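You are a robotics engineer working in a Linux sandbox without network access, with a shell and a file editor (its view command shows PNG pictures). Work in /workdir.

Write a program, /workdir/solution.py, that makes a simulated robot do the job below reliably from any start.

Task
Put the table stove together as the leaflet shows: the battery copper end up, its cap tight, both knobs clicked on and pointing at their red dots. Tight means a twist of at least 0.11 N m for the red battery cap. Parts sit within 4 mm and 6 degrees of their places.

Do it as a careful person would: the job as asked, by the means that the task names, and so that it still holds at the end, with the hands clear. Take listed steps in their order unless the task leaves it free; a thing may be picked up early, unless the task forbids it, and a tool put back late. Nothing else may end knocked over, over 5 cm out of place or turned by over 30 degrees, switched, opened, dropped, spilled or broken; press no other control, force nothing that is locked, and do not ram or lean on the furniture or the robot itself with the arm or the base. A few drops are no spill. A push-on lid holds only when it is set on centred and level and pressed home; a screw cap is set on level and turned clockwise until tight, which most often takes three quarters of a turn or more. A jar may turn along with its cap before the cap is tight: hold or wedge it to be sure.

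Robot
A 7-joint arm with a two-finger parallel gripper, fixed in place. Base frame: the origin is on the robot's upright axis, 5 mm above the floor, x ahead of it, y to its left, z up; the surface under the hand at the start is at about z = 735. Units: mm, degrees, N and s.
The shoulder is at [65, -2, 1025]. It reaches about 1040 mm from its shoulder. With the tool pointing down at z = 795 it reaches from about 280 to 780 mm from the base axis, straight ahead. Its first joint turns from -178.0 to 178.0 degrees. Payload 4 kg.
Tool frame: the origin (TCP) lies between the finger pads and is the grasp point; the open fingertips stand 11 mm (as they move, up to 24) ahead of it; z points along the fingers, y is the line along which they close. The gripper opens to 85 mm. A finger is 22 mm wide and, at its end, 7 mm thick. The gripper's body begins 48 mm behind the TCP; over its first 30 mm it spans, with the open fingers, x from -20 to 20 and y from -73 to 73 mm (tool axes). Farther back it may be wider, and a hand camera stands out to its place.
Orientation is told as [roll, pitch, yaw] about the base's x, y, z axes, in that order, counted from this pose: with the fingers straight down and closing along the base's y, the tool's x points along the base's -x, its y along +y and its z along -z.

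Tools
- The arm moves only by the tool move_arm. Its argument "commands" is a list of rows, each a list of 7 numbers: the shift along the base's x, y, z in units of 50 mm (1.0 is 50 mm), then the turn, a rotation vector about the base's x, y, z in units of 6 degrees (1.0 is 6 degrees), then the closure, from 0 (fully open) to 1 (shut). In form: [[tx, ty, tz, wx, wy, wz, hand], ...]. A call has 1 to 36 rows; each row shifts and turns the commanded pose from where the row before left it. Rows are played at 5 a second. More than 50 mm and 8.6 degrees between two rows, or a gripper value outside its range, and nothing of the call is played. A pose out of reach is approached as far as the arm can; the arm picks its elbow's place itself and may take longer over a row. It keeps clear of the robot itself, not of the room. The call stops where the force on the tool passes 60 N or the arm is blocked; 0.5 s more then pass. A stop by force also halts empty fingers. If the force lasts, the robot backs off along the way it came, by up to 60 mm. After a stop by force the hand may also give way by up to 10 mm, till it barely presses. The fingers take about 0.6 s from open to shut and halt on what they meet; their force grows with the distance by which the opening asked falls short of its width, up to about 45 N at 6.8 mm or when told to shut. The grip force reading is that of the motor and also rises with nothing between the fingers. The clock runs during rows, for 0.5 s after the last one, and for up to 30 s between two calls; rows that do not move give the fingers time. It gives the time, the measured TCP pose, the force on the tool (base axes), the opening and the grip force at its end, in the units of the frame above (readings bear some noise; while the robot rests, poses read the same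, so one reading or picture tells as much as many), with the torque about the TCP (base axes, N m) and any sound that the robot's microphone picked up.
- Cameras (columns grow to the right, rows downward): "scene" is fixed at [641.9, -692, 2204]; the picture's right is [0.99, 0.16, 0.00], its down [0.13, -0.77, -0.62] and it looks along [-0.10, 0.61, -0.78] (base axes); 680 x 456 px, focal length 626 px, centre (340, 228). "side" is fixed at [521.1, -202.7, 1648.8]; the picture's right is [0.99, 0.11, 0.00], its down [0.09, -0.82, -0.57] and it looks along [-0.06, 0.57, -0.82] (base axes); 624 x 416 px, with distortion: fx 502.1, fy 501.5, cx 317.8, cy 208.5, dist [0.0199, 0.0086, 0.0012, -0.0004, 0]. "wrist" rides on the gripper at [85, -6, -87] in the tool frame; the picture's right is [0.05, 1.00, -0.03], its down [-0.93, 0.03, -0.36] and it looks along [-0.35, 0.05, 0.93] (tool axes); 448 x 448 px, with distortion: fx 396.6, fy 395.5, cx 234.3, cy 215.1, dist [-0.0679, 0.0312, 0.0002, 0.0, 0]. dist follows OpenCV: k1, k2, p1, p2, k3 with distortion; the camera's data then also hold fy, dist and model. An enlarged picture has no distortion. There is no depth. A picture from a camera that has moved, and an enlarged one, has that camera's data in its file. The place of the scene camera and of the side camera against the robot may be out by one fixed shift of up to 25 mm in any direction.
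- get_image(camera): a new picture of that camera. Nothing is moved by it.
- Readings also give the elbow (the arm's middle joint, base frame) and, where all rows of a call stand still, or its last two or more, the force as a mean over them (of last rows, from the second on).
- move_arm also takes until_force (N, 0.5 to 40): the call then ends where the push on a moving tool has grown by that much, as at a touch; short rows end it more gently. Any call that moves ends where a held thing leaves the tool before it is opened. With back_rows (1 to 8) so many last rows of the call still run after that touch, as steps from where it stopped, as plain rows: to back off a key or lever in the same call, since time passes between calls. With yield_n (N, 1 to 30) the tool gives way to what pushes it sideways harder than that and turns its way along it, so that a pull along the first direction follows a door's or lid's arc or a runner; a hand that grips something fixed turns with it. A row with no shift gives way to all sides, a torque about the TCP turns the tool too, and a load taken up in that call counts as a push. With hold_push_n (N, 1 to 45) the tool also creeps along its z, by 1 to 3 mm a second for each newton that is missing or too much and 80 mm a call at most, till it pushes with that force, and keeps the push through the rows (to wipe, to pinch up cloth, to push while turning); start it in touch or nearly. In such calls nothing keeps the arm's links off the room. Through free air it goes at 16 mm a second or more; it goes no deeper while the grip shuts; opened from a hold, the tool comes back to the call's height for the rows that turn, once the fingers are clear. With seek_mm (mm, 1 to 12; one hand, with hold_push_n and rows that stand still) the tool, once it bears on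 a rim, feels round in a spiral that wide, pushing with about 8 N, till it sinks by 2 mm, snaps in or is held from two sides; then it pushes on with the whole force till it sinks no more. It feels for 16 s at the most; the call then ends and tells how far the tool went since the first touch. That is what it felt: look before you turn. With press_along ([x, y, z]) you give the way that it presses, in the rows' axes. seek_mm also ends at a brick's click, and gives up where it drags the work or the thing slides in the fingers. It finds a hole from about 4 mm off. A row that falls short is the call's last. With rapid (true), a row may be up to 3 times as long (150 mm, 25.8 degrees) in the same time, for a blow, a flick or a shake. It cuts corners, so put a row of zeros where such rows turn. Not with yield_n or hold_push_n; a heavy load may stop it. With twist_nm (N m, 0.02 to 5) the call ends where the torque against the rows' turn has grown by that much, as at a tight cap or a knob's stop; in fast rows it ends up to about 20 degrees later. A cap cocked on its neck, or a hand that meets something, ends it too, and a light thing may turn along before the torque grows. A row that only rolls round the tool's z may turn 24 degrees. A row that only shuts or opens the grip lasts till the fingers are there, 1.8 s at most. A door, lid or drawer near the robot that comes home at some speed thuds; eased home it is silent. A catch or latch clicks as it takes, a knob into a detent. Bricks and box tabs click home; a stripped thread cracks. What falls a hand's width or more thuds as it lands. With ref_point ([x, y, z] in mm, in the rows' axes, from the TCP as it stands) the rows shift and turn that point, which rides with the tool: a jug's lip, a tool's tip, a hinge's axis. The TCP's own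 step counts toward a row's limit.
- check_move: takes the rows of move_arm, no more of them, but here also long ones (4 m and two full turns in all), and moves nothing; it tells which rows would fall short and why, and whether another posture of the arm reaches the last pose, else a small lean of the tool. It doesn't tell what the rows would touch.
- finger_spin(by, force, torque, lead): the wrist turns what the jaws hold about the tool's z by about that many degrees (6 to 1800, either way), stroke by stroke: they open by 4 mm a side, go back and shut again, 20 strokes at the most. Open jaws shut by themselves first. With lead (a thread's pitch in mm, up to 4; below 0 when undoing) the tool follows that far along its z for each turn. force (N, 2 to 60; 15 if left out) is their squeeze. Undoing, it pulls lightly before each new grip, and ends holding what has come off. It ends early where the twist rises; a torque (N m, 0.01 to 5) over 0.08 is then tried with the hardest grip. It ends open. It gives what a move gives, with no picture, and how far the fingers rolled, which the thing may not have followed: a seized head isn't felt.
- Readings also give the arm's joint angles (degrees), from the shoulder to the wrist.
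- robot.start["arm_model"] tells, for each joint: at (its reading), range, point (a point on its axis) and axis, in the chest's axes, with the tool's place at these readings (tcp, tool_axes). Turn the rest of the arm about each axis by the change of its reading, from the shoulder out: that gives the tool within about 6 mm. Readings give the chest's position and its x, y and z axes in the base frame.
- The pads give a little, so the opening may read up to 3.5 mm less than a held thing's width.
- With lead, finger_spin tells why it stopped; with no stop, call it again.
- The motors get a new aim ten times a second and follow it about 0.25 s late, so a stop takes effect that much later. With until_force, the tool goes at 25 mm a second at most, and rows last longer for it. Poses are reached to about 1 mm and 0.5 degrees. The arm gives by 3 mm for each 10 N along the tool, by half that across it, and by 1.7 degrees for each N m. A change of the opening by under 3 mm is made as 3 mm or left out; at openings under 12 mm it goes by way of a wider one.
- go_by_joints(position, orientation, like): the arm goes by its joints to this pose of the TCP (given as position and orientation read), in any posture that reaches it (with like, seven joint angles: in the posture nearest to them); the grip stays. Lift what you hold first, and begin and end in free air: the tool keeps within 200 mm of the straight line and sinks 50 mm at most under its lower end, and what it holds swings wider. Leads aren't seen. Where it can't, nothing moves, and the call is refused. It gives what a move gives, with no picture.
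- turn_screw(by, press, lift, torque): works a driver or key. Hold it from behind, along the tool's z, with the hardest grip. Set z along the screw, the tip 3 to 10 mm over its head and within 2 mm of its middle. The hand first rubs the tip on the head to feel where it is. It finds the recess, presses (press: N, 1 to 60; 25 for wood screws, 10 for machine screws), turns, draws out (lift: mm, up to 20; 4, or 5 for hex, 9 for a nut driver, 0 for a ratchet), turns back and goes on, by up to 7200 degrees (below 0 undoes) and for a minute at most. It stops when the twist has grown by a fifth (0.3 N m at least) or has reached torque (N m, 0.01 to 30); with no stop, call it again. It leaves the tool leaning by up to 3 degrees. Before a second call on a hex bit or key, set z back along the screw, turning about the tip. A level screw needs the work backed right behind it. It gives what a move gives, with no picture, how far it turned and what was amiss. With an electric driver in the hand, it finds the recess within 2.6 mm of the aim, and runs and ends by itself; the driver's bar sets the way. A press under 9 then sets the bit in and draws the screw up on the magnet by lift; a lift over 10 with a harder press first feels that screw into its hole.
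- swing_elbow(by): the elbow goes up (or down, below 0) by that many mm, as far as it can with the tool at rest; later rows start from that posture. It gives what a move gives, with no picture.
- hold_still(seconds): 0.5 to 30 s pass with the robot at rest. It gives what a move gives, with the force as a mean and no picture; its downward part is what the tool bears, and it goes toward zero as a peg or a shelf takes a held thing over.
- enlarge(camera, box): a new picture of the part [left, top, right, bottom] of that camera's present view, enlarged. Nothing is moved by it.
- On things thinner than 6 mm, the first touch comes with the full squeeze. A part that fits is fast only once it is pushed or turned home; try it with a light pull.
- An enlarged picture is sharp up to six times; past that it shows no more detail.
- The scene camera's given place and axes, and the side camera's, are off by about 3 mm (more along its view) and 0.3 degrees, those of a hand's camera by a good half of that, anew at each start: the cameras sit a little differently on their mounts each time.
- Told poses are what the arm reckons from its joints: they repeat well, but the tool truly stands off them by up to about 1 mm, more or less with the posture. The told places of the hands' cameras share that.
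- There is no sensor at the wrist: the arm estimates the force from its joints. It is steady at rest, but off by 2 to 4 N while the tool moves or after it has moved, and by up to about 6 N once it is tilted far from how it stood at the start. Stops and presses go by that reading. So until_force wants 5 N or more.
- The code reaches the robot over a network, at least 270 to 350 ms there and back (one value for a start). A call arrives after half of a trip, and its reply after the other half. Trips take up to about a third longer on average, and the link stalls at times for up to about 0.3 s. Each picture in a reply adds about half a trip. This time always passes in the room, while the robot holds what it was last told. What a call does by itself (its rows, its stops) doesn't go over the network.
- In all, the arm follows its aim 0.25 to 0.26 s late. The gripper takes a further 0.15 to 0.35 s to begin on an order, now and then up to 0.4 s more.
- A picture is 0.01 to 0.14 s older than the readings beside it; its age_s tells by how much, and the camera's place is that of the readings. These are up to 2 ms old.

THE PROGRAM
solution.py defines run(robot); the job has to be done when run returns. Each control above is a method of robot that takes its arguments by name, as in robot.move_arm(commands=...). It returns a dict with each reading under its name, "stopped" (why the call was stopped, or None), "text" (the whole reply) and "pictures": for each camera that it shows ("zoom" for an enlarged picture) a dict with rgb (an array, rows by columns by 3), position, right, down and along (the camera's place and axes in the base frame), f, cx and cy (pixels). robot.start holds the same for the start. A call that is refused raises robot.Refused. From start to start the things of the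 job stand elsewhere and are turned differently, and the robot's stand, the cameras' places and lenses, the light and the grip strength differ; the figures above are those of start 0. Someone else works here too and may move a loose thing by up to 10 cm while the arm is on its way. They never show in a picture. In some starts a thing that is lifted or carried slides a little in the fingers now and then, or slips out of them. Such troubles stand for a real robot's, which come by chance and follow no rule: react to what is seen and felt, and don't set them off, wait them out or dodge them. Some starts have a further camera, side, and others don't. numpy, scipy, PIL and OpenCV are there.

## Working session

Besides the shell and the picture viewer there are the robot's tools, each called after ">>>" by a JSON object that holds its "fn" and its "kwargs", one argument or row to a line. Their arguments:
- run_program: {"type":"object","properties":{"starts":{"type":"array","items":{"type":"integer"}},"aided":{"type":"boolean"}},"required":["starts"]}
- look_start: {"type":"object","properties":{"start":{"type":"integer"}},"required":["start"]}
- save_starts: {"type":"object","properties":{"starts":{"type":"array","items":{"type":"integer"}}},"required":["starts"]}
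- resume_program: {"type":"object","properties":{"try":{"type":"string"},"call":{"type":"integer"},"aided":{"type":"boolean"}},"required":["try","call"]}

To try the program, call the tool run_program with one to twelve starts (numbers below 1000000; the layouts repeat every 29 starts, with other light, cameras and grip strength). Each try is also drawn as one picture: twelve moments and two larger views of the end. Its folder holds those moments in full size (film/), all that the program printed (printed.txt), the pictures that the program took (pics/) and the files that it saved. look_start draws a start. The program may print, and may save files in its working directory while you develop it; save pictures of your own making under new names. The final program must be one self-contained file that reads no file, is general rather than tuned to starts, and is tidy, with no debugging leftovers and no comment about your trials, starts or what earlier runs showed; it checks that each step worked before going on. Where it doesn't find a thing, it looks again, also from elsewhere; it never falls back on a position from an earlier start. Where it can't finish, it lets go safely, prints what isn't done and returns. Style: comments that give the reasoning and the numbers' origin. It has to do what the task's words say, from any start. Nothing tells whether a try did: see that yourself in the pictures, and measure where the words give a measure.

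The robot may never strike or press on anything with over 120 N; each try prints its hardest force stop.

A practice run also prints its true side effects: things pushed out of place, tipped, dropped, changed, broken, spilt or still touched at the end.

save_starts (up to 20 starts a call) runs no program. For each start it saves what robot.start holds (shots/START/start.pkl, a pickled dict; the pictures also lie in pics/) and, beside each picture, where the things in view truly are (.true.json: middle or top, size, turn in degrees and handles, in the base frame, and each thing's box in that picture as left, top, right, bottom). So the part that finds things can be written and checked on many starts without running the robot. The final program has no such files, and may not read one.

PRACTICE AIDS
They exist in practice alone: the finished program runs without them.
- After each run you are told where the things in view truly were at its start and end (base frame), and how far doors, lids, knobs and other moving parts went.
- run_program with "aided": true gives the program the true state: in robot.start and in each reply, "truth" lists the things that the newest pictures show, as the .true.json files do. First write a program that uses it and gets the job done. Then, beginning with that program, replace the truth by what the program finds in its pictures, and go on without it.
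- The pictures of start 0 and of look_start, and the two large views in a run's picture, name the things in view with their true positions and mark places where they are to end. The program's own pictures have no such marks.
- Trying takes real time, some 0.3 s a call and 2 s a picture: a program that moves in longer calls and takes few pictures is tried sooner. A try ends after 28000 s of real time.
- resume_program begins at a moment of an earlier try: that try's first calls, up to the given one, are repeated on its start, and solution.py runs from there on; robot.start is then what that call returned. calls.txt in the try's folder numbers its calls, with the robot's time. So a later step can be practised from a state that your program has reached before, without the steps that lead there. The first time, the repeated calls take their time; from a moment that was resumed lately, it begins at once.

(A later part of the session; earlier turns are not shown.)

```bash
cd /workdir/dev && cat p8_job.py
```

```text
# ---------------------------------------------------------------- the job

STANDOFF = 45.0     # a last look is taken from here, with the fingers still above every low part
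ATTEMPTS = 10       # for one step; turning a part over takes up to two of them
DETOUR = 7.0        # the cost of setting a part down and taking it anew; a plain transfer costs 0 to 3
STROKE = 90         # degrees; longer strokes would force the cap sideways by the camera's error
TWIST = 0.4         # N m: the 0.11 asked for, and 0.26 by which the reading can swing with no load


class Fitter:
    """Carries out the leaflet's steps."""

    def __init__(self, robot):
        self.arm = Arm(robot)
        self.table = Table(self.arm)
        self.grip = None
        self.clicked = []   # the seats at which a knob was heard to take
        self.vacated = []   # parts as they lay before they were taken: places known to bear a part

    def in_seat(self, seat, grip):
        """The poses that fill the seat, if this grip comes at it steeply enough."""
        place = self.table.at(seat)
        if angle_between(axis_of(grip.tool), -Z) < 43:
            for yaw in range(0, 360, place.shape.period or 30):
                yield place.pose @ turn(yaw * Z), 0

    def set_down(self, shape, spot, grip):
        """Poses on the spot, as upright as the hand can manage. Within its tipping angle a part falls onto its base."""
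        closing, tipping = grip.tool[:3, 1], 0.8 * heading((shape.middle[2], shape.radius))
        for tilt in (-90, *np.linspace(-tipping, tipping, 9), 90):
            pose = turn(tilt * closing) @ shift(-shape.middle)
            pose = shift(-Thing(shape, pose).foot * Z) @ pose
            # A hand that leans far can't go all the way down, and a squat part may drop that little.
            drop = max(grip.too_low(pose, 0), 0)
            if (pose @ grip.tool)[2, 2] < -0.3 and drop < tipping / 3:
                for yaw in range(0, 360, 30):
                    yield shift(spot + drop * Z) @ turn(yaw * Z) @ pose, drop / 4 + (
                        10 if abs(tilt) == 90 else 3 * (tilt / tipping) ** 2)

    def free_spot(self, part):
        """Of the places where a part has lain: a level and roomy one, in easy reach."""
        others = [thing for thing in self.table.things() if thing is not part]

        def merit(former):
            room = min(thing.distance(former.middle[None], 150)[0] for thing in others)
            reach = norm((former.middle - self.arm.shoulder)[:2])
            return (min(room - part.shape.radius, 40) + former.shape.radius - 5 * tilt_of(former.pose)
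                    - abs(reach - 560) / 10 - 1000 * (former.foot > self.table.level + 25))

        former = max([*self.vacated, part], key=merit)
        return np.array([*former.middle[:2], former.foot])

    def plan(self, part, seat):
        """A grip, a goal, and whether that is the seat. A toppled part is first stood up elsewhere."""
        cost, grip, goal = best_transfer(self.table, part, functools.partial(self.in_seat, seat))
        if cost > DETOUR:
            aside = best_transfer(self.table, part, functools.partial(self.set_down, part.shape, self.free_spot(part)))
            if aside[0] + DETOUR < cost:
                return *aside[1:], False
        if not grip:
            self.table.bumps.clear()
            raise Trouble(f"the hand can't get at the {seat.name}")
        return grip, goal, True

    def lift(self, height):
        """Whether what is held comes up freely. A knob or a cap that has taken hold is not torn off."""
        arm = self.arm
        return not arm.move(arm.drawn_in(shift(height * Z) @ arm.pose), pause=0, until_force=2 * TOUCH)["stopped"]

    def pick(self, part, grip):
        arm, table, name = self.arm, self.table, part.shape.name
        self.grip, arm.opening = grip, grip.opening
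        table.travel(part.pose @ grip.tool @ shift(-STANDOFF * Z))
        view = arm.look(part.outline, 8)
        seen = table.settled(view, refind(view, part, 3, 4, table.in_front(view, part)))
        if seen.seen < 0.25:
            seen = part
        elif seen.quality < 0.6 * part.quality:
            raise Trouble(f"the {name} is no longer where it was")
        pose = seen.pose @ grip.tool
        arm.move(pose @ shift((10 - STANDOFF) * Z), pose, until_force=TOUCH)
        if norm(origin(arm.pose) - origin(pose)) > 2.5:
            table.bumps.append(Thing(footprint_shape(round(arm.gap)), arm.pose))
            raise Trouble(f"the fingers didn't get down to the {name}")
        arm.set_opening(0)
        if not max(grip.width - 4, 1.5) < arm.gap < grip.width + 3:
            raise Trouble(f"the fingers missed the {name}")
        if not self.lift(20):
            raise Trouble(f"the {name} didn't come up")
        table.loose.remove(part)
        table.bumps.clear()
        table.held = seen.moved(inverse(pose))
        self.vacated.append(seen)

    def see_held(self, view, doubt):
        """Measures the held part. It can only slide and turn in the pads' plane, unless it is at their tips."""
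        tool, held = self.arm.pose, self.table.held
        part = fit(view, held.moved(tool), (doubt, 1.5, doubt), (0.1, 2 * doubt, 0.1), frame=tool)
        if part.quality < 0.55:
            slips = [shift([x, 0, z]) @ turn([sag, lean, 0], fingertip(self.arm.gap) * Z) for x in (-6, 0, 6)
                     for z, sag in ((0, 0), (6, 0), (6, -10), (6, 10)) for lean in (-15, 0, 15)]
            slipped = [fit(view, held.moved(tool @ slip), (3, 1.5, 3), (3, 6, 1), frame=tool) for slip in slips]
            part = max([part, *slipped], key=lambda thing: thing.quality + 0.1 * (thing is part))
        if not self.table.convinced(part.quality) or self.arm.gap < 1.5:
            raise Trouble(f"the {held.shape.name} has slipped in the fingers")
        self.table.held = part.moved(inverse(tool))
        return part

    def line_up(self, seat, goal):
        """Brings the held part over its seat. Seen in one picture with its mate, the camera's errors cancel."""
        arm, table = self.arm, self.table
        proof = 0
        table.travel(shift(seat.entry * Z) @ goal @ inverse(table.held.pose) @ shift(-STANDOFF * Z))
        # Two looks, as a bowl hides its mate from high up and a knob from close by.
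        for doubt, height in ((2.5, 14), (1.0, 6)):
            mate = table.at(seat.mate)
            view = arm.look(np.vstack([table.held.moved(arm.pose).outline, mate.outline]), 8)
            blockers = [self.see_held(view, doubt), *table.in_front(view, mate)]
            finder, mm = (fit, doubt) if proof else (refind, 2.5)
            seen = finder(view, mate, (mm, mm, 0.4), 0.1, blockers)
            if table.convinced(seen.quality) and seen.seen > 0.3 * proof + 0.1:
                correction, proof = shift((seen.middle - mate.middle) * [1, 1, 0]), seen.seen
                table.stove, goal = correction @ table.stove, correction @ goal
            arm.go(shift((seat.entry + height) * Z) @ goal @ inverse(table.held.pose), until_force=2 * TOUCH)
        if not proof:
            table.doubted = True
            raise Trouble(f"the {seat.mate.name} isn't where it was")
        return goal

    def lower_in(self, seat, goal):
        """Lowers the held part until it bears. If it stops on a rim it is lined up anew, then felt in."""
        arm = self.arm
        for feel in (False, True, True):
            goal = self.line_up(seat, goal)
            pose = goal @ inverse(self.table.held.pose)
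            down_to = origin(pose)[2] + seat.proud + 2.5     # half of the shallowest seat's depth
            arm.heard, self.table.tried = "", seat
            arm.move(shift((seat.entry + 3) * Z) @ pose, shift(-4 * Z) @ pose, step=2, until_force=TOUCH)
            if arm.gap < 1.5:
                raise Trouble(f"the {seat.name} has slipped out of the fingers")
            if feel and origin(arm.pose)[2] > down_to:
                arm.move(pause=3, hold_push_n=8, seek_mm=4, press_along=[0, 0, -1])
            if origin(arm.pose)[2] < down_to:
                return
            if not self.lift(seat.entry + 10):
                break
        raise Trouble(f"the {seat.name} doesn't go in")

    def click_on(self, seat):
        """Presses the knob ever harder until it is heard to take."""
        arm, forces = self.arm, [20, 32, 45, 58]
        while "snap" not in arm.heard and "click" not in arm.heard:
            if not forces:
                raise Trouble("the knob didn't click")
            force = forces.pop(0)
            arm.move(pause=7, hold_push_n=min(force, 45), press_along=[0, 0, -1])
            if force > 45:  # past the limit of a held push, the arm's own spring adds 10 N for each 3 mm
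                arm.move(shift(0.3 * (45 - force) * Z) @ arm.aim, step=1, pause=4)
        self.clicked.append(seat)

    def let_go(self):
        """Opens, draws back, and notes where the part was left."""
        arm, table = self.arm, self.table
        if table.held:
            table.loose.append(table.held.moved(arm.pose))
        arm.set_opening(max(self.grip.opening, arm.gap + 4))
        table.held = self.grip = None
        arm.go(arm.drawn_in(arm.pose @ shift(-STANDOFF * Z)))

    def see_seated(self, seat):
        """The part as seen in its seat, or None. The limits keep a millimetre and a degree inside the task's."""
        play = seat.proud / 2   # a cap may be anywhere on its thread
        place = self.table.at(seat).moved(shift(play * Z * (seat is CAP)))
        view = self.arm.look(place.outline, 8)
        blockers = self.table.in_front(view, place)
        # Of the battery only the end shows: too little to tell its lean, which the well limits anyway.
        part = true_way_up(view, fit(view, place, 3, 0.5 if seat is BATTERY else 3, blockers), blockers)
        off = part.middle - place.middle
        askew = norm(turn_vector(part.pose @ inverse(place.pose))) if place.shape.period else tilt_of(part.pose)
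        good = part.quality > PROVEN and part.coloured > 0.3 and norm(off[:2]) < 3 and abs(off[2]) < 3 + play
        return part if good and askew < 5 and (seat in self.clicked or seat not in KNOBS) else None

    def screw_tight(self, cap):
        """Turns the cap in strokes, each up to a firm twist, until it is seen to sink no further."""
        arm, table, heights = self.arm, self.table, []

        def stroke_end(grip):
            if arm.posture(cap.pose @ grip.tool).roll > STROKE - 160:
                yield cap.pose @ turn(-STROKE * Z), 0

        cap = Thing(cap.shape, shift(origin(cap.pose)))
        self.grip = best_transfer(table, cap, stroke_end)[1]
        if not self.grip:
            raise Trouble("the hand can't turn the battery cap")
        table.travel(cap.pose @ self.grip.tool @ shift(-STANDOFF * Z))
        arm.go(cap.pose @ self.grip.tool, until_force=2 * TOUCH)
        while True:
            seen = fit(arm.look(cap.outline, 6), cap, 1.5, 0.1)
            if seen.quality < PROVEN:
                table.doubted = True
                raise Trouble("the battery cap has moved aside")
            cap = Thing(cap.shape, shift(origin(seen.pose)))
            heights.append(cap.foot)
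            arc = [cap.pose @ turn(-angle * Z) @ self.grip.tool for angle in np.linspace(0, STROKE, 13)]
            arm.set_opening(0)
            # The thread's pitch is 2 mm, so three free strokes sink the cap by 1.5 mm.
            if len(heights) > 3 and heights[-4] - cap.foot < 0.5:
                break
            arm.move(*(shift(-Z) @ pose for pose in arc[1:]), pause=0, twist_nm=TWIST)
            arm.set_opening(self.grip.opening)
            reached = np.argmin([norm(turn_vector(pose @ inverse(arm.pose))) for pose in arc])
            arm.go(*arc[reached::-1])
        if cap.foot > table.at(CAP).foot + 2:
            table.held = cap.moved(inverse(arm.pose))   # to be taken off and set on anew, if it will come
            raise Trouble("the battery cap doesn't go down its thread")
        # A stop makes the hand spring back and ease the cap, so the last turn runs on till the pads slip.
        arm.move(*arc[1:4])
        self.let_go()

    def set_aside(self, goal):
        """Sets the held part down on the table or a board."""
        pose = goal @ inverse(self.table.held.pose)
        self.table.travel(self.arm.drawn_in(shift(25 * Z) @ pose))
        self.arm.move(shift(-2 * Z) @ pose, step=2.5, until_force=TOUCH)
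        self.let_go()

    def carry_in(self, seat):
        """Takes a part to the seat. False if it was only stood up for the next attempt."""
        part = self.table.locate(seat)
        grip, goal, direct = self.plan(part, seat)
        self.pick(part, grip)
        if not direct:
            self.set_aside(goal)
            return False
        self.lower_in(seat, goal)
        if seat in KNOBS:
            self.click_on(seat)
        self.let_go()
        return True

    def attempt(self, seat):
        """One go at a step; True if the step is then done."""
        table, part = self.table, None
        if table.tried is seat:
            table.travel(table.vantages([table.at(seat).middle], 220)[0])
            part = self.see_seated(seat)
        if not part:
            if not self.carry_in(seat):
                return False
            if not (part := self.see_seated(seat)):
                raise Trouble(f"the {seat.name} doesn't sit in its place")
        if seat is CAP:
            self.screw_tight(part)
        table.loose = [thing for thing in table.loose if thing.shape.name != seat.name
                       or norm((thing.middle - part.middle)[:2]) > 30]
        table.fitted.append(seat)
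        return True

    def recover(self):
        """Gets the hand empty and clear after a mishap; a part that is still held is set down."""
        arm, table = self.arm, self.table
        if table.held and arm.set_opening(0)["finger_gap"] > 1.5 and self.lift(STANDOFF):
            part, grip = table.held.moved(arm.pose), Grip(inverse(table.held.pose), self.grip.width)
            goals = [(cost + table.awkwardness(goal @ grip.tool) + table.crowding(goal @ grip.tool, grip.opening), goal)
                     for goal, cost in self.set_down(part.shape, self.free_spot(part), grip)]
            self.set_aside(min([(99, self.vacated[-1].pose), *goals], key=lambda option: option[0])[1])
        elif self.grip:
            self.let_go()
        table.unwind()

    def do(self, seat):
        """Whether the step could be done. Each attempt begins with an empty hand and a new look."""
        for count in range(ATTEMPTS):
            self.table.misses = count
            try:
                self.recover()
                if self.table.doubted or count % 4 == 3:
                    self.table.survey()
                if self.attempt(seat):
                    return True
            except Trouble as trouble:
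                print(f"{seat.name}: {trouble}")
        with contextlib.suppress(Trouble):
            self.recover()
        return False

    def confirm(self, seat):
        """Looks again at a part that later work may have shifted, and sets it right if so."""
        self.table.fitted.remove(seat)
        self.table.loose.append(self.table.at(seat))
        self.table.tried = seat
        return self.do(seat)


def run(robot):
    fitter = Fitter(robot)
    fitter.arm.calibrate()
    with contextlib.suppress(Trouble):  # each step's attempts see to a posture that is still awkward
        fitter.table.straighten()
    # The pot stands alone lie open and loose, right beside the knobs and the cap.
    if all(map(fitter.do, STEPS)) and all(fitter.confirm(stack[-1]) for stack in BURNERS):
        print("The stove is put together.")
    else:
        print("Not done:", ", ".join(seat.name for seat in STEPS if seat not in fitter.table.fitted))
    with contextlib.suppress(Trouble):
        fitter.arm.go(fitter.arm.drawn_in(shift(80 * Z) @ fitter.arm.pose))
```

```bash
cd /workdir/dev && cat p6_bench.py
```

```text
# ---------------------------------------------------------------- the table

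PROVEN = 0.42           # fits to the real thing stand at 0.5 to 1, chance fits under 0.4
ROUGH = 20.0            # a wide view tells a part's distance to about this
LEANING = (0, 14, 28)   # a part that lies on the edge of a draining board leans by up to 35 degrees


def toppled(name):
    """The other tilts at which a fallen part can come to rest. A ring is the same either way up."""
    tilts = {"knob": (90, 127, 180), "stand": (110, 180), "bowl": (180,), "ring": (90,), "battery": (90,)}
    return tilts.get(name.split()[-1], (90, 180))


def board_through(points):
    """The steep board in which most of the points lie, or None."""
    triples = np.random.default_rng(0).choice(points, (200, 3))
    normals = unit(np.cross(triples[:, 1] - triples[:, 0], triples[:, 2] - triples[:, 0]))
    in_plane = abs((points - triples[:, :1]) @ normals[..., None])[..., 0] < 5
    points = points[max(in_plane & (norm(normals[:, :2], axis=1, keepdims=True) > 0.5), key=np.sum)]
    points = points[(norm(points[:, None] - points, axis=2) < 60).sum(1) > 10]
    if len(points) < 20:
        return None
    normal = np.linalg.svd(points - points.mean(0), full_matrices=False)[2][2]
    across = unit(np.cross(Z, normal))
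    pose = shift(points.mean(0))
    pose[:3, :3] = np.column_stack([across, np.cross(normal, across), normal])
    local, border = apply(inverse(pose), points), np.array([25, 25, 0])
    return Thing(Shape("leaflet", [Box(GREY, local.min(0) - border, local.max(0) + border)], 360), pose)


class Table:
    """Knows what is where on the table, and finds out by looking."""

    def __init__(self, arm):
        self.arm = arm
        self.level, self.scale, self.kit = 740.0, 1.0, catalogue(1.0)   # nominal until the stove is measured
        self.stove, self.doubted = None, True
        self.loose, self.fitted = [], []
        self.tried = None       # the seat to which a part was last brought
        self.misses = 0         # how many attempts at the present step have gone by
        self.ledge = None       # the board beside the part that was last looked at
        self.bumps = []         # where the fingers met something unseen
        self.refuted = []       # sightings that a close look didn't bear out
        self.leaflet = None
        self.workplace = None   # the lines that bound the robot, the stove and the parts as first seen
        self.held = None        # the part in the hand, in the tool's frame
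        # The scene camera is trained on the work, which tells on which side of the robot it is.
        scene = camera_pose(arm.robot.start["pictures"]["scene"])
        aim = origin(scene) + axis_of(scene) * (self.level - origin(scene)[2]) / axis_of(scene)[2]
        self.bearing = heading(aim - arm.shoulder)
        self.sweeps = 0

    def at(self, seat):
        """The thing as it is when in that seat."""
        return Thing(self.kit[seat.name], self.stove @ shift(self.scale * np.array([seat.x, seat.y, seat.z])))

    def convinced(self, quality):
        """Whether a fit is good enough. Poor light spoils every fit, so each new attempt asks for a little less."""
        return quality > PROVEN - 0.012 * self.misses

    def things(self):
        return [*map(self.at, BARE_STOVE + self.fitted), *self.loose, *self.bumps]

    def in_front(self, view, thing):
        """The other things that hide some of this one."""
        return [other for other in self.things()
                if not (other.shape is thing.shape and norm(other.middle - thing.middle) < thing.shape.radius + 8)
                and other not in self.bumps and other.hides(view.eye, thing.outline[::5] + 0.5 * Z).any()]

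    def outside(self, points):
        """How far the points reach out of the workplace, towards walls that the cameras can't make out."""
        if self.workplace is None:
            return 0.0
        return (points[:, :2] @ self.workplace[:, :2].T + self.workplace[:, 2]).max()

    def awkwardness(self, pose):
        """0 for a hand that points straight down with ease, no more than its own half width out of the workplace."""
        overhang = max(self.outside(apply(pose, hand_corners(0))) - 60, 0)
        return self.arm.strain(pose) + (angle_between(axis_of(pose), -Z) / 30) ** 2 + (overhang / 15) ** 2

    def crowding(self, pose, gap, but=None):
        """0 where the hand has a centimetre of room, rising to infinite where it would touch."""
        others = [thing for thing in (*self.things(), self.leaflet) if thing and thing is not but]
        room = min(hand_room(pose, gap, thing) for thing in others)
        return np.inf if room < 1 else 3 * ramp(room, 10, 1) ** 2

    def clear_height(self, pose):
        """How high the tool has to be there to pass 15 mm over whatever is near."""
        outline = hand_shape(round(min(self.arm.opening, self.arm.gap))).outline[::5]
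        # A pot stand, the tallest part, reaches 70 mm over the table on a board and 120 on the stove.
        heights, floor, margin = [origin(pose)[2] - 15], 70, 160
        if self.held:   # it stays low, so that it can't fall far; the parts still to come may be anywhere
            waiting = [self.kit[seat.name].height for seat in STEPS if seat not in self.fitted][1:]
            heights, floor, margin = [], MAT_HEIGHT + max(waiting, default=5), ROW_MM + 10
            outline = np.vstack([outline, self.held.outline])
        outline = outline @ pose[:3, :3].T
        heights.append(self.level + (120 if self.doubted else floor) - outline[:, 2].min())
        for thing in [] if self.doubted else self.things():
            top = thing.outline[:, 2].max()
            apart = thing.distance(np.array([[*origin(pose)[:2], top]]), 600)
            heights += list(top - outline[norm(outline[:, :2], axis=1) + margin > apart, 2])
        return max(heights) + 15

    def travel(self, goal):
        """Up, across and down to the goal, with no dip on the way."""
        arm = self.arm
        way = [arm.pose, *arm.way(arm.pose, goal, ROW_MM - 5)]
        heights = [self.clear_height(pose) for pose in way]
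        heights = np.minimum(np.maximum.accumulate(heights), np.maximum.accumulate(heights[::-1])[::-1])

        def cleared(pose, height):
            pose = arm.drawn_in(shift((height - origin(pose)[2]) * Z) @ pose)
            while self.leaflet and hand_room(pose, arm.opening, self.leaflet) < 10:
                pose = shift(10 * unit((arm.shoulder - origin(pose)) * [1, 1, 0])) @ pose
            return pose

        arm.go(*map(cleared, way, heights), goal)
        # Left alone the elbow drifts sideways, which Arm.posture doesn't reckon with.
        if abs(arm.joints[2]) > 30:
            arm.call("swing_elbow", by=300)

    def vantages(self, points, distance):
        """Tool poses of one attitude that look at each of the points from above."""
        arm = self.arm
        roll = wrap(137 * self.misses) if self.misses else arm.joints[6]    # glare and shadows differ by the side
        sideways = unit(np.cross(np.mean(points, axis=0) - arm.shoulder, Z))
        choices = [[arm.aimed(point, distance, turn(lean * sideways) @ turn(yaw * Z) @ DOWN) for point in points]
                   for lean in (0, 15, 30, 45) for yaw in range(0, 360, 15)]
        return min(choices, key=lambda poses: max(map(self.awkwardness, poses))
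                   + abs(arm.posture(poses[0]).roll - roll) / 400
                   + 50 * any(self.leaflet and hand_room(pose, FULL_GAP, self.leaflet) < 10 for pose in poses))

    def spot(self, bearing, reach, height):
        return np.r_[self.arm.shoulder[:2], self.level + height] + reach * turn(bearing * Z)[:3, 0]

    def straighten(self):
        """To the posture that Arm.posture reckons with: elbow up, nothing flipped, the last joint amid its range."""
        self.arm.call("go_by_joints", position=self.spot(self.bearing, 430, 370).tolist(),
                      orientation=[0, 0, wrap(self.bearing + 180)], like=[self.bearing, 20, 0, 80, 0, 80, 0])
        self.arm.aim = self.arm.pose

    def unwind(self):
        """Brings back a flipped wrist or a stray elbow. That swings the hand about, so it is done high up."""
        arm = self.arm
        if arm.joints[5] < 0 or abs(arm.joints[4]) > 120 or abs(arm.joints[2]) > 55:
            arm.move(arm.drawn_in(shift(80 * Z) @ arm.pose))
            arm.move(shift(self.spot(self.bearing, 430, 370) - origin(arm.pose)) @ arm.pose)
            self.straighten()

    def overlook(self, eye_side, side, reach, zoom):
        """A wide view of the table at that reach, from high over it. The sides are angles from the bearing."""
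        arm = self.arm
        aim, upright = self.spot(self.bearing + side, reach, 0), turn((self.bearing + side + 90) * Z) @ DOWN
        # Raised so high, the forearm is level with the head of the mast, so it stays well to the right of it.
        eyes = [self.spot(min(self.bearing, MAST - 88) + eye_side, out, min(2 * arm.f * SEARCH_GRAIN, 620))
                for out in (550, 510, 590)]
        arm.opening = FULL_GAP      # that puts the fingers in the picture's corners
        self.travel(min((shift(eye) @ swing(-Z, aim - eye) @ upright @ inverse(arm.mount) for eye in eyes),
                        key=arm.strain))
        return arm.panorama(zoom)

    def sweep(self):
        """Overlapping views of the arc that the arm can reach. The hand keeps to the middle, away from any wall."""
        sides = np.linspace(-42, 42, 4 + self.sweeps % 2)
        self.sweeps += 1
        if wrap(heading(origin(self.arm.pose) - self.arm.shoulder) - self.bearing) > 0:
            sides = sides[::-1]
        return [self.overlook(0.7 * side, side, 590, zoom=3) for side in sides]

    def find_leaflet(self):
        """The leaflet leans close behind the stove. Its print, seen from two places, shows what to keep off."""
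        self.bearing = heading(origin(self.stove) - self.arm.shoulder)
        points = printed_points(*(self.overlook(side, 0, 860, zoom=2) for side in (-7, 7)))
        points = points[points[:, 2] > self.level + 25]
        self.leaflet = board_through(points) if len(points) else None

    def survey(self):
        self.doubted = True
        views = self.sweep()
        self.find_stove(views)
        if not self.leaflet:
            self.find_leaflet()
        self.measure_stove()
        self.list_parts(views)
        if self.workplace is None:
            sure = [self.at(BARE_STOVE[0]), *(thing for thing in self.loose if standing(thing) > PROVEN)]
            self.workplace = ConvexHull(np.vstack([self.arm.shoulder, *(t.outline for t in sure)])[:, :2]).equations
        self.doubted = False

    def landmarks(self):
        """What shows where the stove is: for each burner and the well, the seats whose part may be uppermost."""
        piles = [*([boss, *stack] for boss, _, *stack, _ in BURNERS), [WELL, CAP]]
        piles = [pile[sum(seat in self.fitted for seat in pile):] for pile in piles]
        return [pile[:1 + (self.tried in pile[1:])] for pile in piles]

    def stove_through(self, sightings, top):
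        """From sightings (seat, view, thing) and the height of its top: the stove's pose, scale and misfit."""
        plan = np.array([complex(seat.x, seat.y) for seat, _, _ in sightings])
        found = [view.on_level(view.project(thing.middle), top + seat.z * self.scale + thing.shape.middle[2])
                 if seat is not CAP else thing.middle for seat, view, thing in sightings]
        found = np.array([complex(x, y) for x, y, _ in found])
        factor, middle = np.polyfit(plan, found, 1)
        pose = shift([middle.real, middle.imag, top]) @ turn(np.angle(factor, deg=True) * Z)
        return pose, abs(factor), abs(factor * plan + middle - found).max()

    def find_stove(self, views):
        """Takes the pair of burners that lie the right distance apart and have the well beside them."""
        *burners, wells = self.landmarks()
        top = self.level + BODY_HEIGHT * self.scale
        sightings = [[(seat, view, thing) for seat in seats for view in views
                      for thing in search(view, self.kit[seat.name], top + seat.z, [0])
                      if standing(thing) > 0.25 and abs(thing.foot - top - seat.z) < 45] for seats in burners]
        best = 0.35 ** 4
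        for *pair, well in itertools.product(*sightings, wells):
            stove, scale, _ = self.stove_through(pair, top)
            if abs(scale - 1) < 0.1:
                third = Thing(self.kit[well.name], stove @ shift(scale * np.array([well.x, well.y, well.z])))
                proof = max(standing(refind(view, third, 3, 1)) for view in views) ** 2
                proof *= np.prod([standing(thing) for _, _, thing in pair])
                if proof > best:
                    best, self.stove = proof, stove
        if self.stove is None:
            raise Trouble("the stove wasn't found")

    def measure_stove(self):
        """Close looks at the landmarks. The arm's own travel between them gives the stove's size."""
        landmarks, sightings, known = self.landmarks(), [], self.workplace is not None
        for seats, pose in zip(landmarks, self.vantages([self.at(seats[0]).middle for seats in landmarks], 200)):
            self.travel(pose)
            view = self.arm.look(self.at(seats[-1]).outline, 25)
            found = [(seat, view, mark) for seat in seats
                     for mark in search(view, self.kit[seat.name], self.at(seat).foot, [0], places=2)
                     if standing(mark) > 0.3]
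            sightings += sorted(found, key=lambda sighting: standing(sighting[2]))[-1:]
        # Once the size is known two are enough, and a fallen part may cover the third.
        if len(sightings) < (2 if known else 3):
            raise Trouble("the stove isn't where it seemed to be")
        for _ in range(3):
            sightings = [(seat, view, fit(view, Thing(self.kit[seat.name], shift(mark.middle - mark.shape.middle)),
                                          (5, 5, 10), 0.2)) for seat, view, mark in sightings]
            top = np.mean([mark.foot - seat.z * self.scale for seat, _, mark in sightings[:2]])
            if known:     # size and height are known best from the bare stove
                top = self.level + BODY_HEIGHT * self.scale
            stove, scale, misfit = self.stove_through(sightings, top)
            if misfit > 3 or abs(scale - self.scale) > (0.03 if known else 0.1):
                raise Trouble("the stove doesn't measure up")
            if not known:
                self.scale, self.kit = scale, catalogue(scale)
        self.stove, self.level = stove, top - BODY_HEIGHT * self.scale

    def may_lie(self, view, slack, thing):
        """Whether a loose part can be there: on the table, a board or the stove, inside nothing and behind nothing."""
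        stove = [self.at(seat) for seat in BARE_STOVE + self.fitted]
        taken = any(other.shape is thing.shape and norm(thing.middle - other.middle) < 20 for other in stove)
        if taken or self.outside(thing.middle[None]) > 130:
            return False
        outline, height = thing.outline[::3], thing.foot - self.level
        apart = min(other.distance(outline).min() for other in stove)
        hidden = np.any([other.hides(view.eye, outline + slack * Z) for other in (*stove, self.leaflet) if other], 0)
        return min(apart, height) > -slack and min(apart, height - 2 * MAT_HEIGHT) < slack and hidden.mean() < 0.7

    def list_parts(self, views):
        """Shares out the sightings, the best first, so that no two parts claim one place."""
        def promise(thing):
            return standing(thing) - 0.1 * (tilt_of(thing.pose) > 45) - 0.2 * sum(
                old.shape.name == thing.shape.name and norm(old.middle - thing.middle) < 25 for old in self.refuted)

        wanted = [seat.name for seat in STEPS if seat not in self.fitted]
        # The wide views are searched at the table's height only, so what lies on the stove stays listed for a while.
        self.loose = [thing for thing in self.loose if thing.foot > self.level + 30 and self.misses < 3]
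        for name in {thing.shape.name for thing in self.loose} & set(wanted):
            wanted.remove(name)
        for fallen in (False, True):
            sightings = [thing for name in sorted(set(wanted)) for view in views for thing in search(
                view, self.kit[name], self.level + MAT_HEIGHT / 2, (*LEANING, *toppled(name)) if fallen else [0],
                lambda thing: thing.foot < self.level + 30 and self.may_lie(view, ROUGH, thing))]
            for thing in sorted(sightings, key=promise, reverse=True):
                apart = all(norm((thing.middle - other.middle)[:2]) > 0.7 * (thing.shape.radius + other.shape.radius)
                            for other in self.loose)
                if thing.shape.name in wanted and apart and standing(thing) > (0.25 if fallen else PROVEN):
                    wanted.remove(thing.shape.name)
                    self.loose.append(thing)

    def settled(self, view, thing):
        """A part that is nearly level at the height of the table or of a board is exactly so."""
        if tilt_of(thing.pose) > np.clip(np.degrees(2 / thing.shape.radius), 2, 8):
            return thing
        thing = thing.moved(swing(axis_of(thing.pose), Z, thing.middle))
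        rise = min(self.level - thing.foot, self.level + MAT_HEIGHT * self.scale - thing.foot, key=abs)
        sight = thing.middle - view.eye
        return thing.moved(shift(sight * rise / sight[2])) if abs(rise) < 5 else thing

    def look_round(self, place):
        """A wide view that takes in some 13 cm round the place."""
        self.travel(self.vantages([place], 270)[0])
        self.arm.set_opening(FULL_GAP)
        return self.arm.look(place[None], 200)

    def measure_part(self, rough):
        """The part as an enlarged picture shows it, whichever way up; None if it is no such part."""
        near = self.arm.look(rough.outline, 12)
        allowed = functools.partial(self.may_lie, near, 8)
        blockers = [thing for thing in self.in_front(near, rough) if thing not in self.loose]
        found = [fit(near, rough, (3, 3, 6), 6, blockers)]
        for tilts in (LEANING, toppled(rough.shape.name)):
            found += search(near, rough.shape, max(rough.foot, self.level), tilts, allowed, blockers, places=1)
        best = max(filter(allowed, found), key=explained, default=None)
        if best and self.convinced(standing(best)):
            return self.settled(near, true_way_up(near, best, blockers))
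        return None

    def inspect(self, name, lead):
        """The loose part of that name at or near the lead; or None."""
        top = origin(self.stove)[2]
        place = np.r_[lead.middle[:2], min(lead.middle[2], top)]
        wide = self.look_round(place)
        allowed = functools.partial(self.may_lie, wide, ROUGH)
        # A part that was set on its edge shows too little for a search, but its pose is known.
        roughs = [refind(wide, lead, 4, 6)] if tilt_of(lead.pose) > 45 and allowed(lead) else []
        levels = (self.level + MAT_HEIGHT / 2, top + 5, top + 30)
        for level, tilts in itertools.product(levels, (LEANING, toppled(name))):
            found = search(wide, self.kit[name], level, tilts, allowed, places=3)
            roughs += [rough for rough in found if standing(rough) > PROVEN / 2]
            if any(standing(rough) > PROVEN and norm(rough.middle - place) < 25 for rough in roughs):
                break
        for rough in sorted(roughs, key=lambda rough: norm(rough.middle - place) / 500 - standing(rough))[:4]:
            if norm((rough.middle - place)[:2]) > 60:   # near the picture's edge, or a finger
                place, wide = rough.middle, self.look_round(rough.middle)
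            if part := self.measure_part(rough):
                height = MAT_HEIGHT * self.scale
                self.ledge = part.foot < self.level + height / 2 and ledge_beside(wide, part, height, self.things())
                return part
        return None

    def leads(self, name, place):
        """Where parts of that name were last seen, the nearest to the place first."""
        return sorted((thing for thing in self.loose if thing.shape.name == name),
                      key=lambda thing: norm(thing.middle - place))

    def locate(self, seat):
        """A loose part for the seat: from where one was last seen, else from the stove, where it may have fallen."""
        for lead in (*self.leads(seat.name, self.at(seat).middle), *(self.at(stack[0]) for stack in BURNERS)):
            if part := self.inspect(seat.name, lead):
                stale = self.leads(seat.name, part.middle)[:1]
                self.loose = [part, *(thing for thing in self.loose
                                      if thing not in stale and norm(thing.middle - part.middle) > 12)]
                return part
            if lead in self.loose:
                self.loose.remove(lead)
                self.refuted.append(lead)
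        self.doubted = True
        raise Trouble(f"the {seat.name} wasn't found")
```

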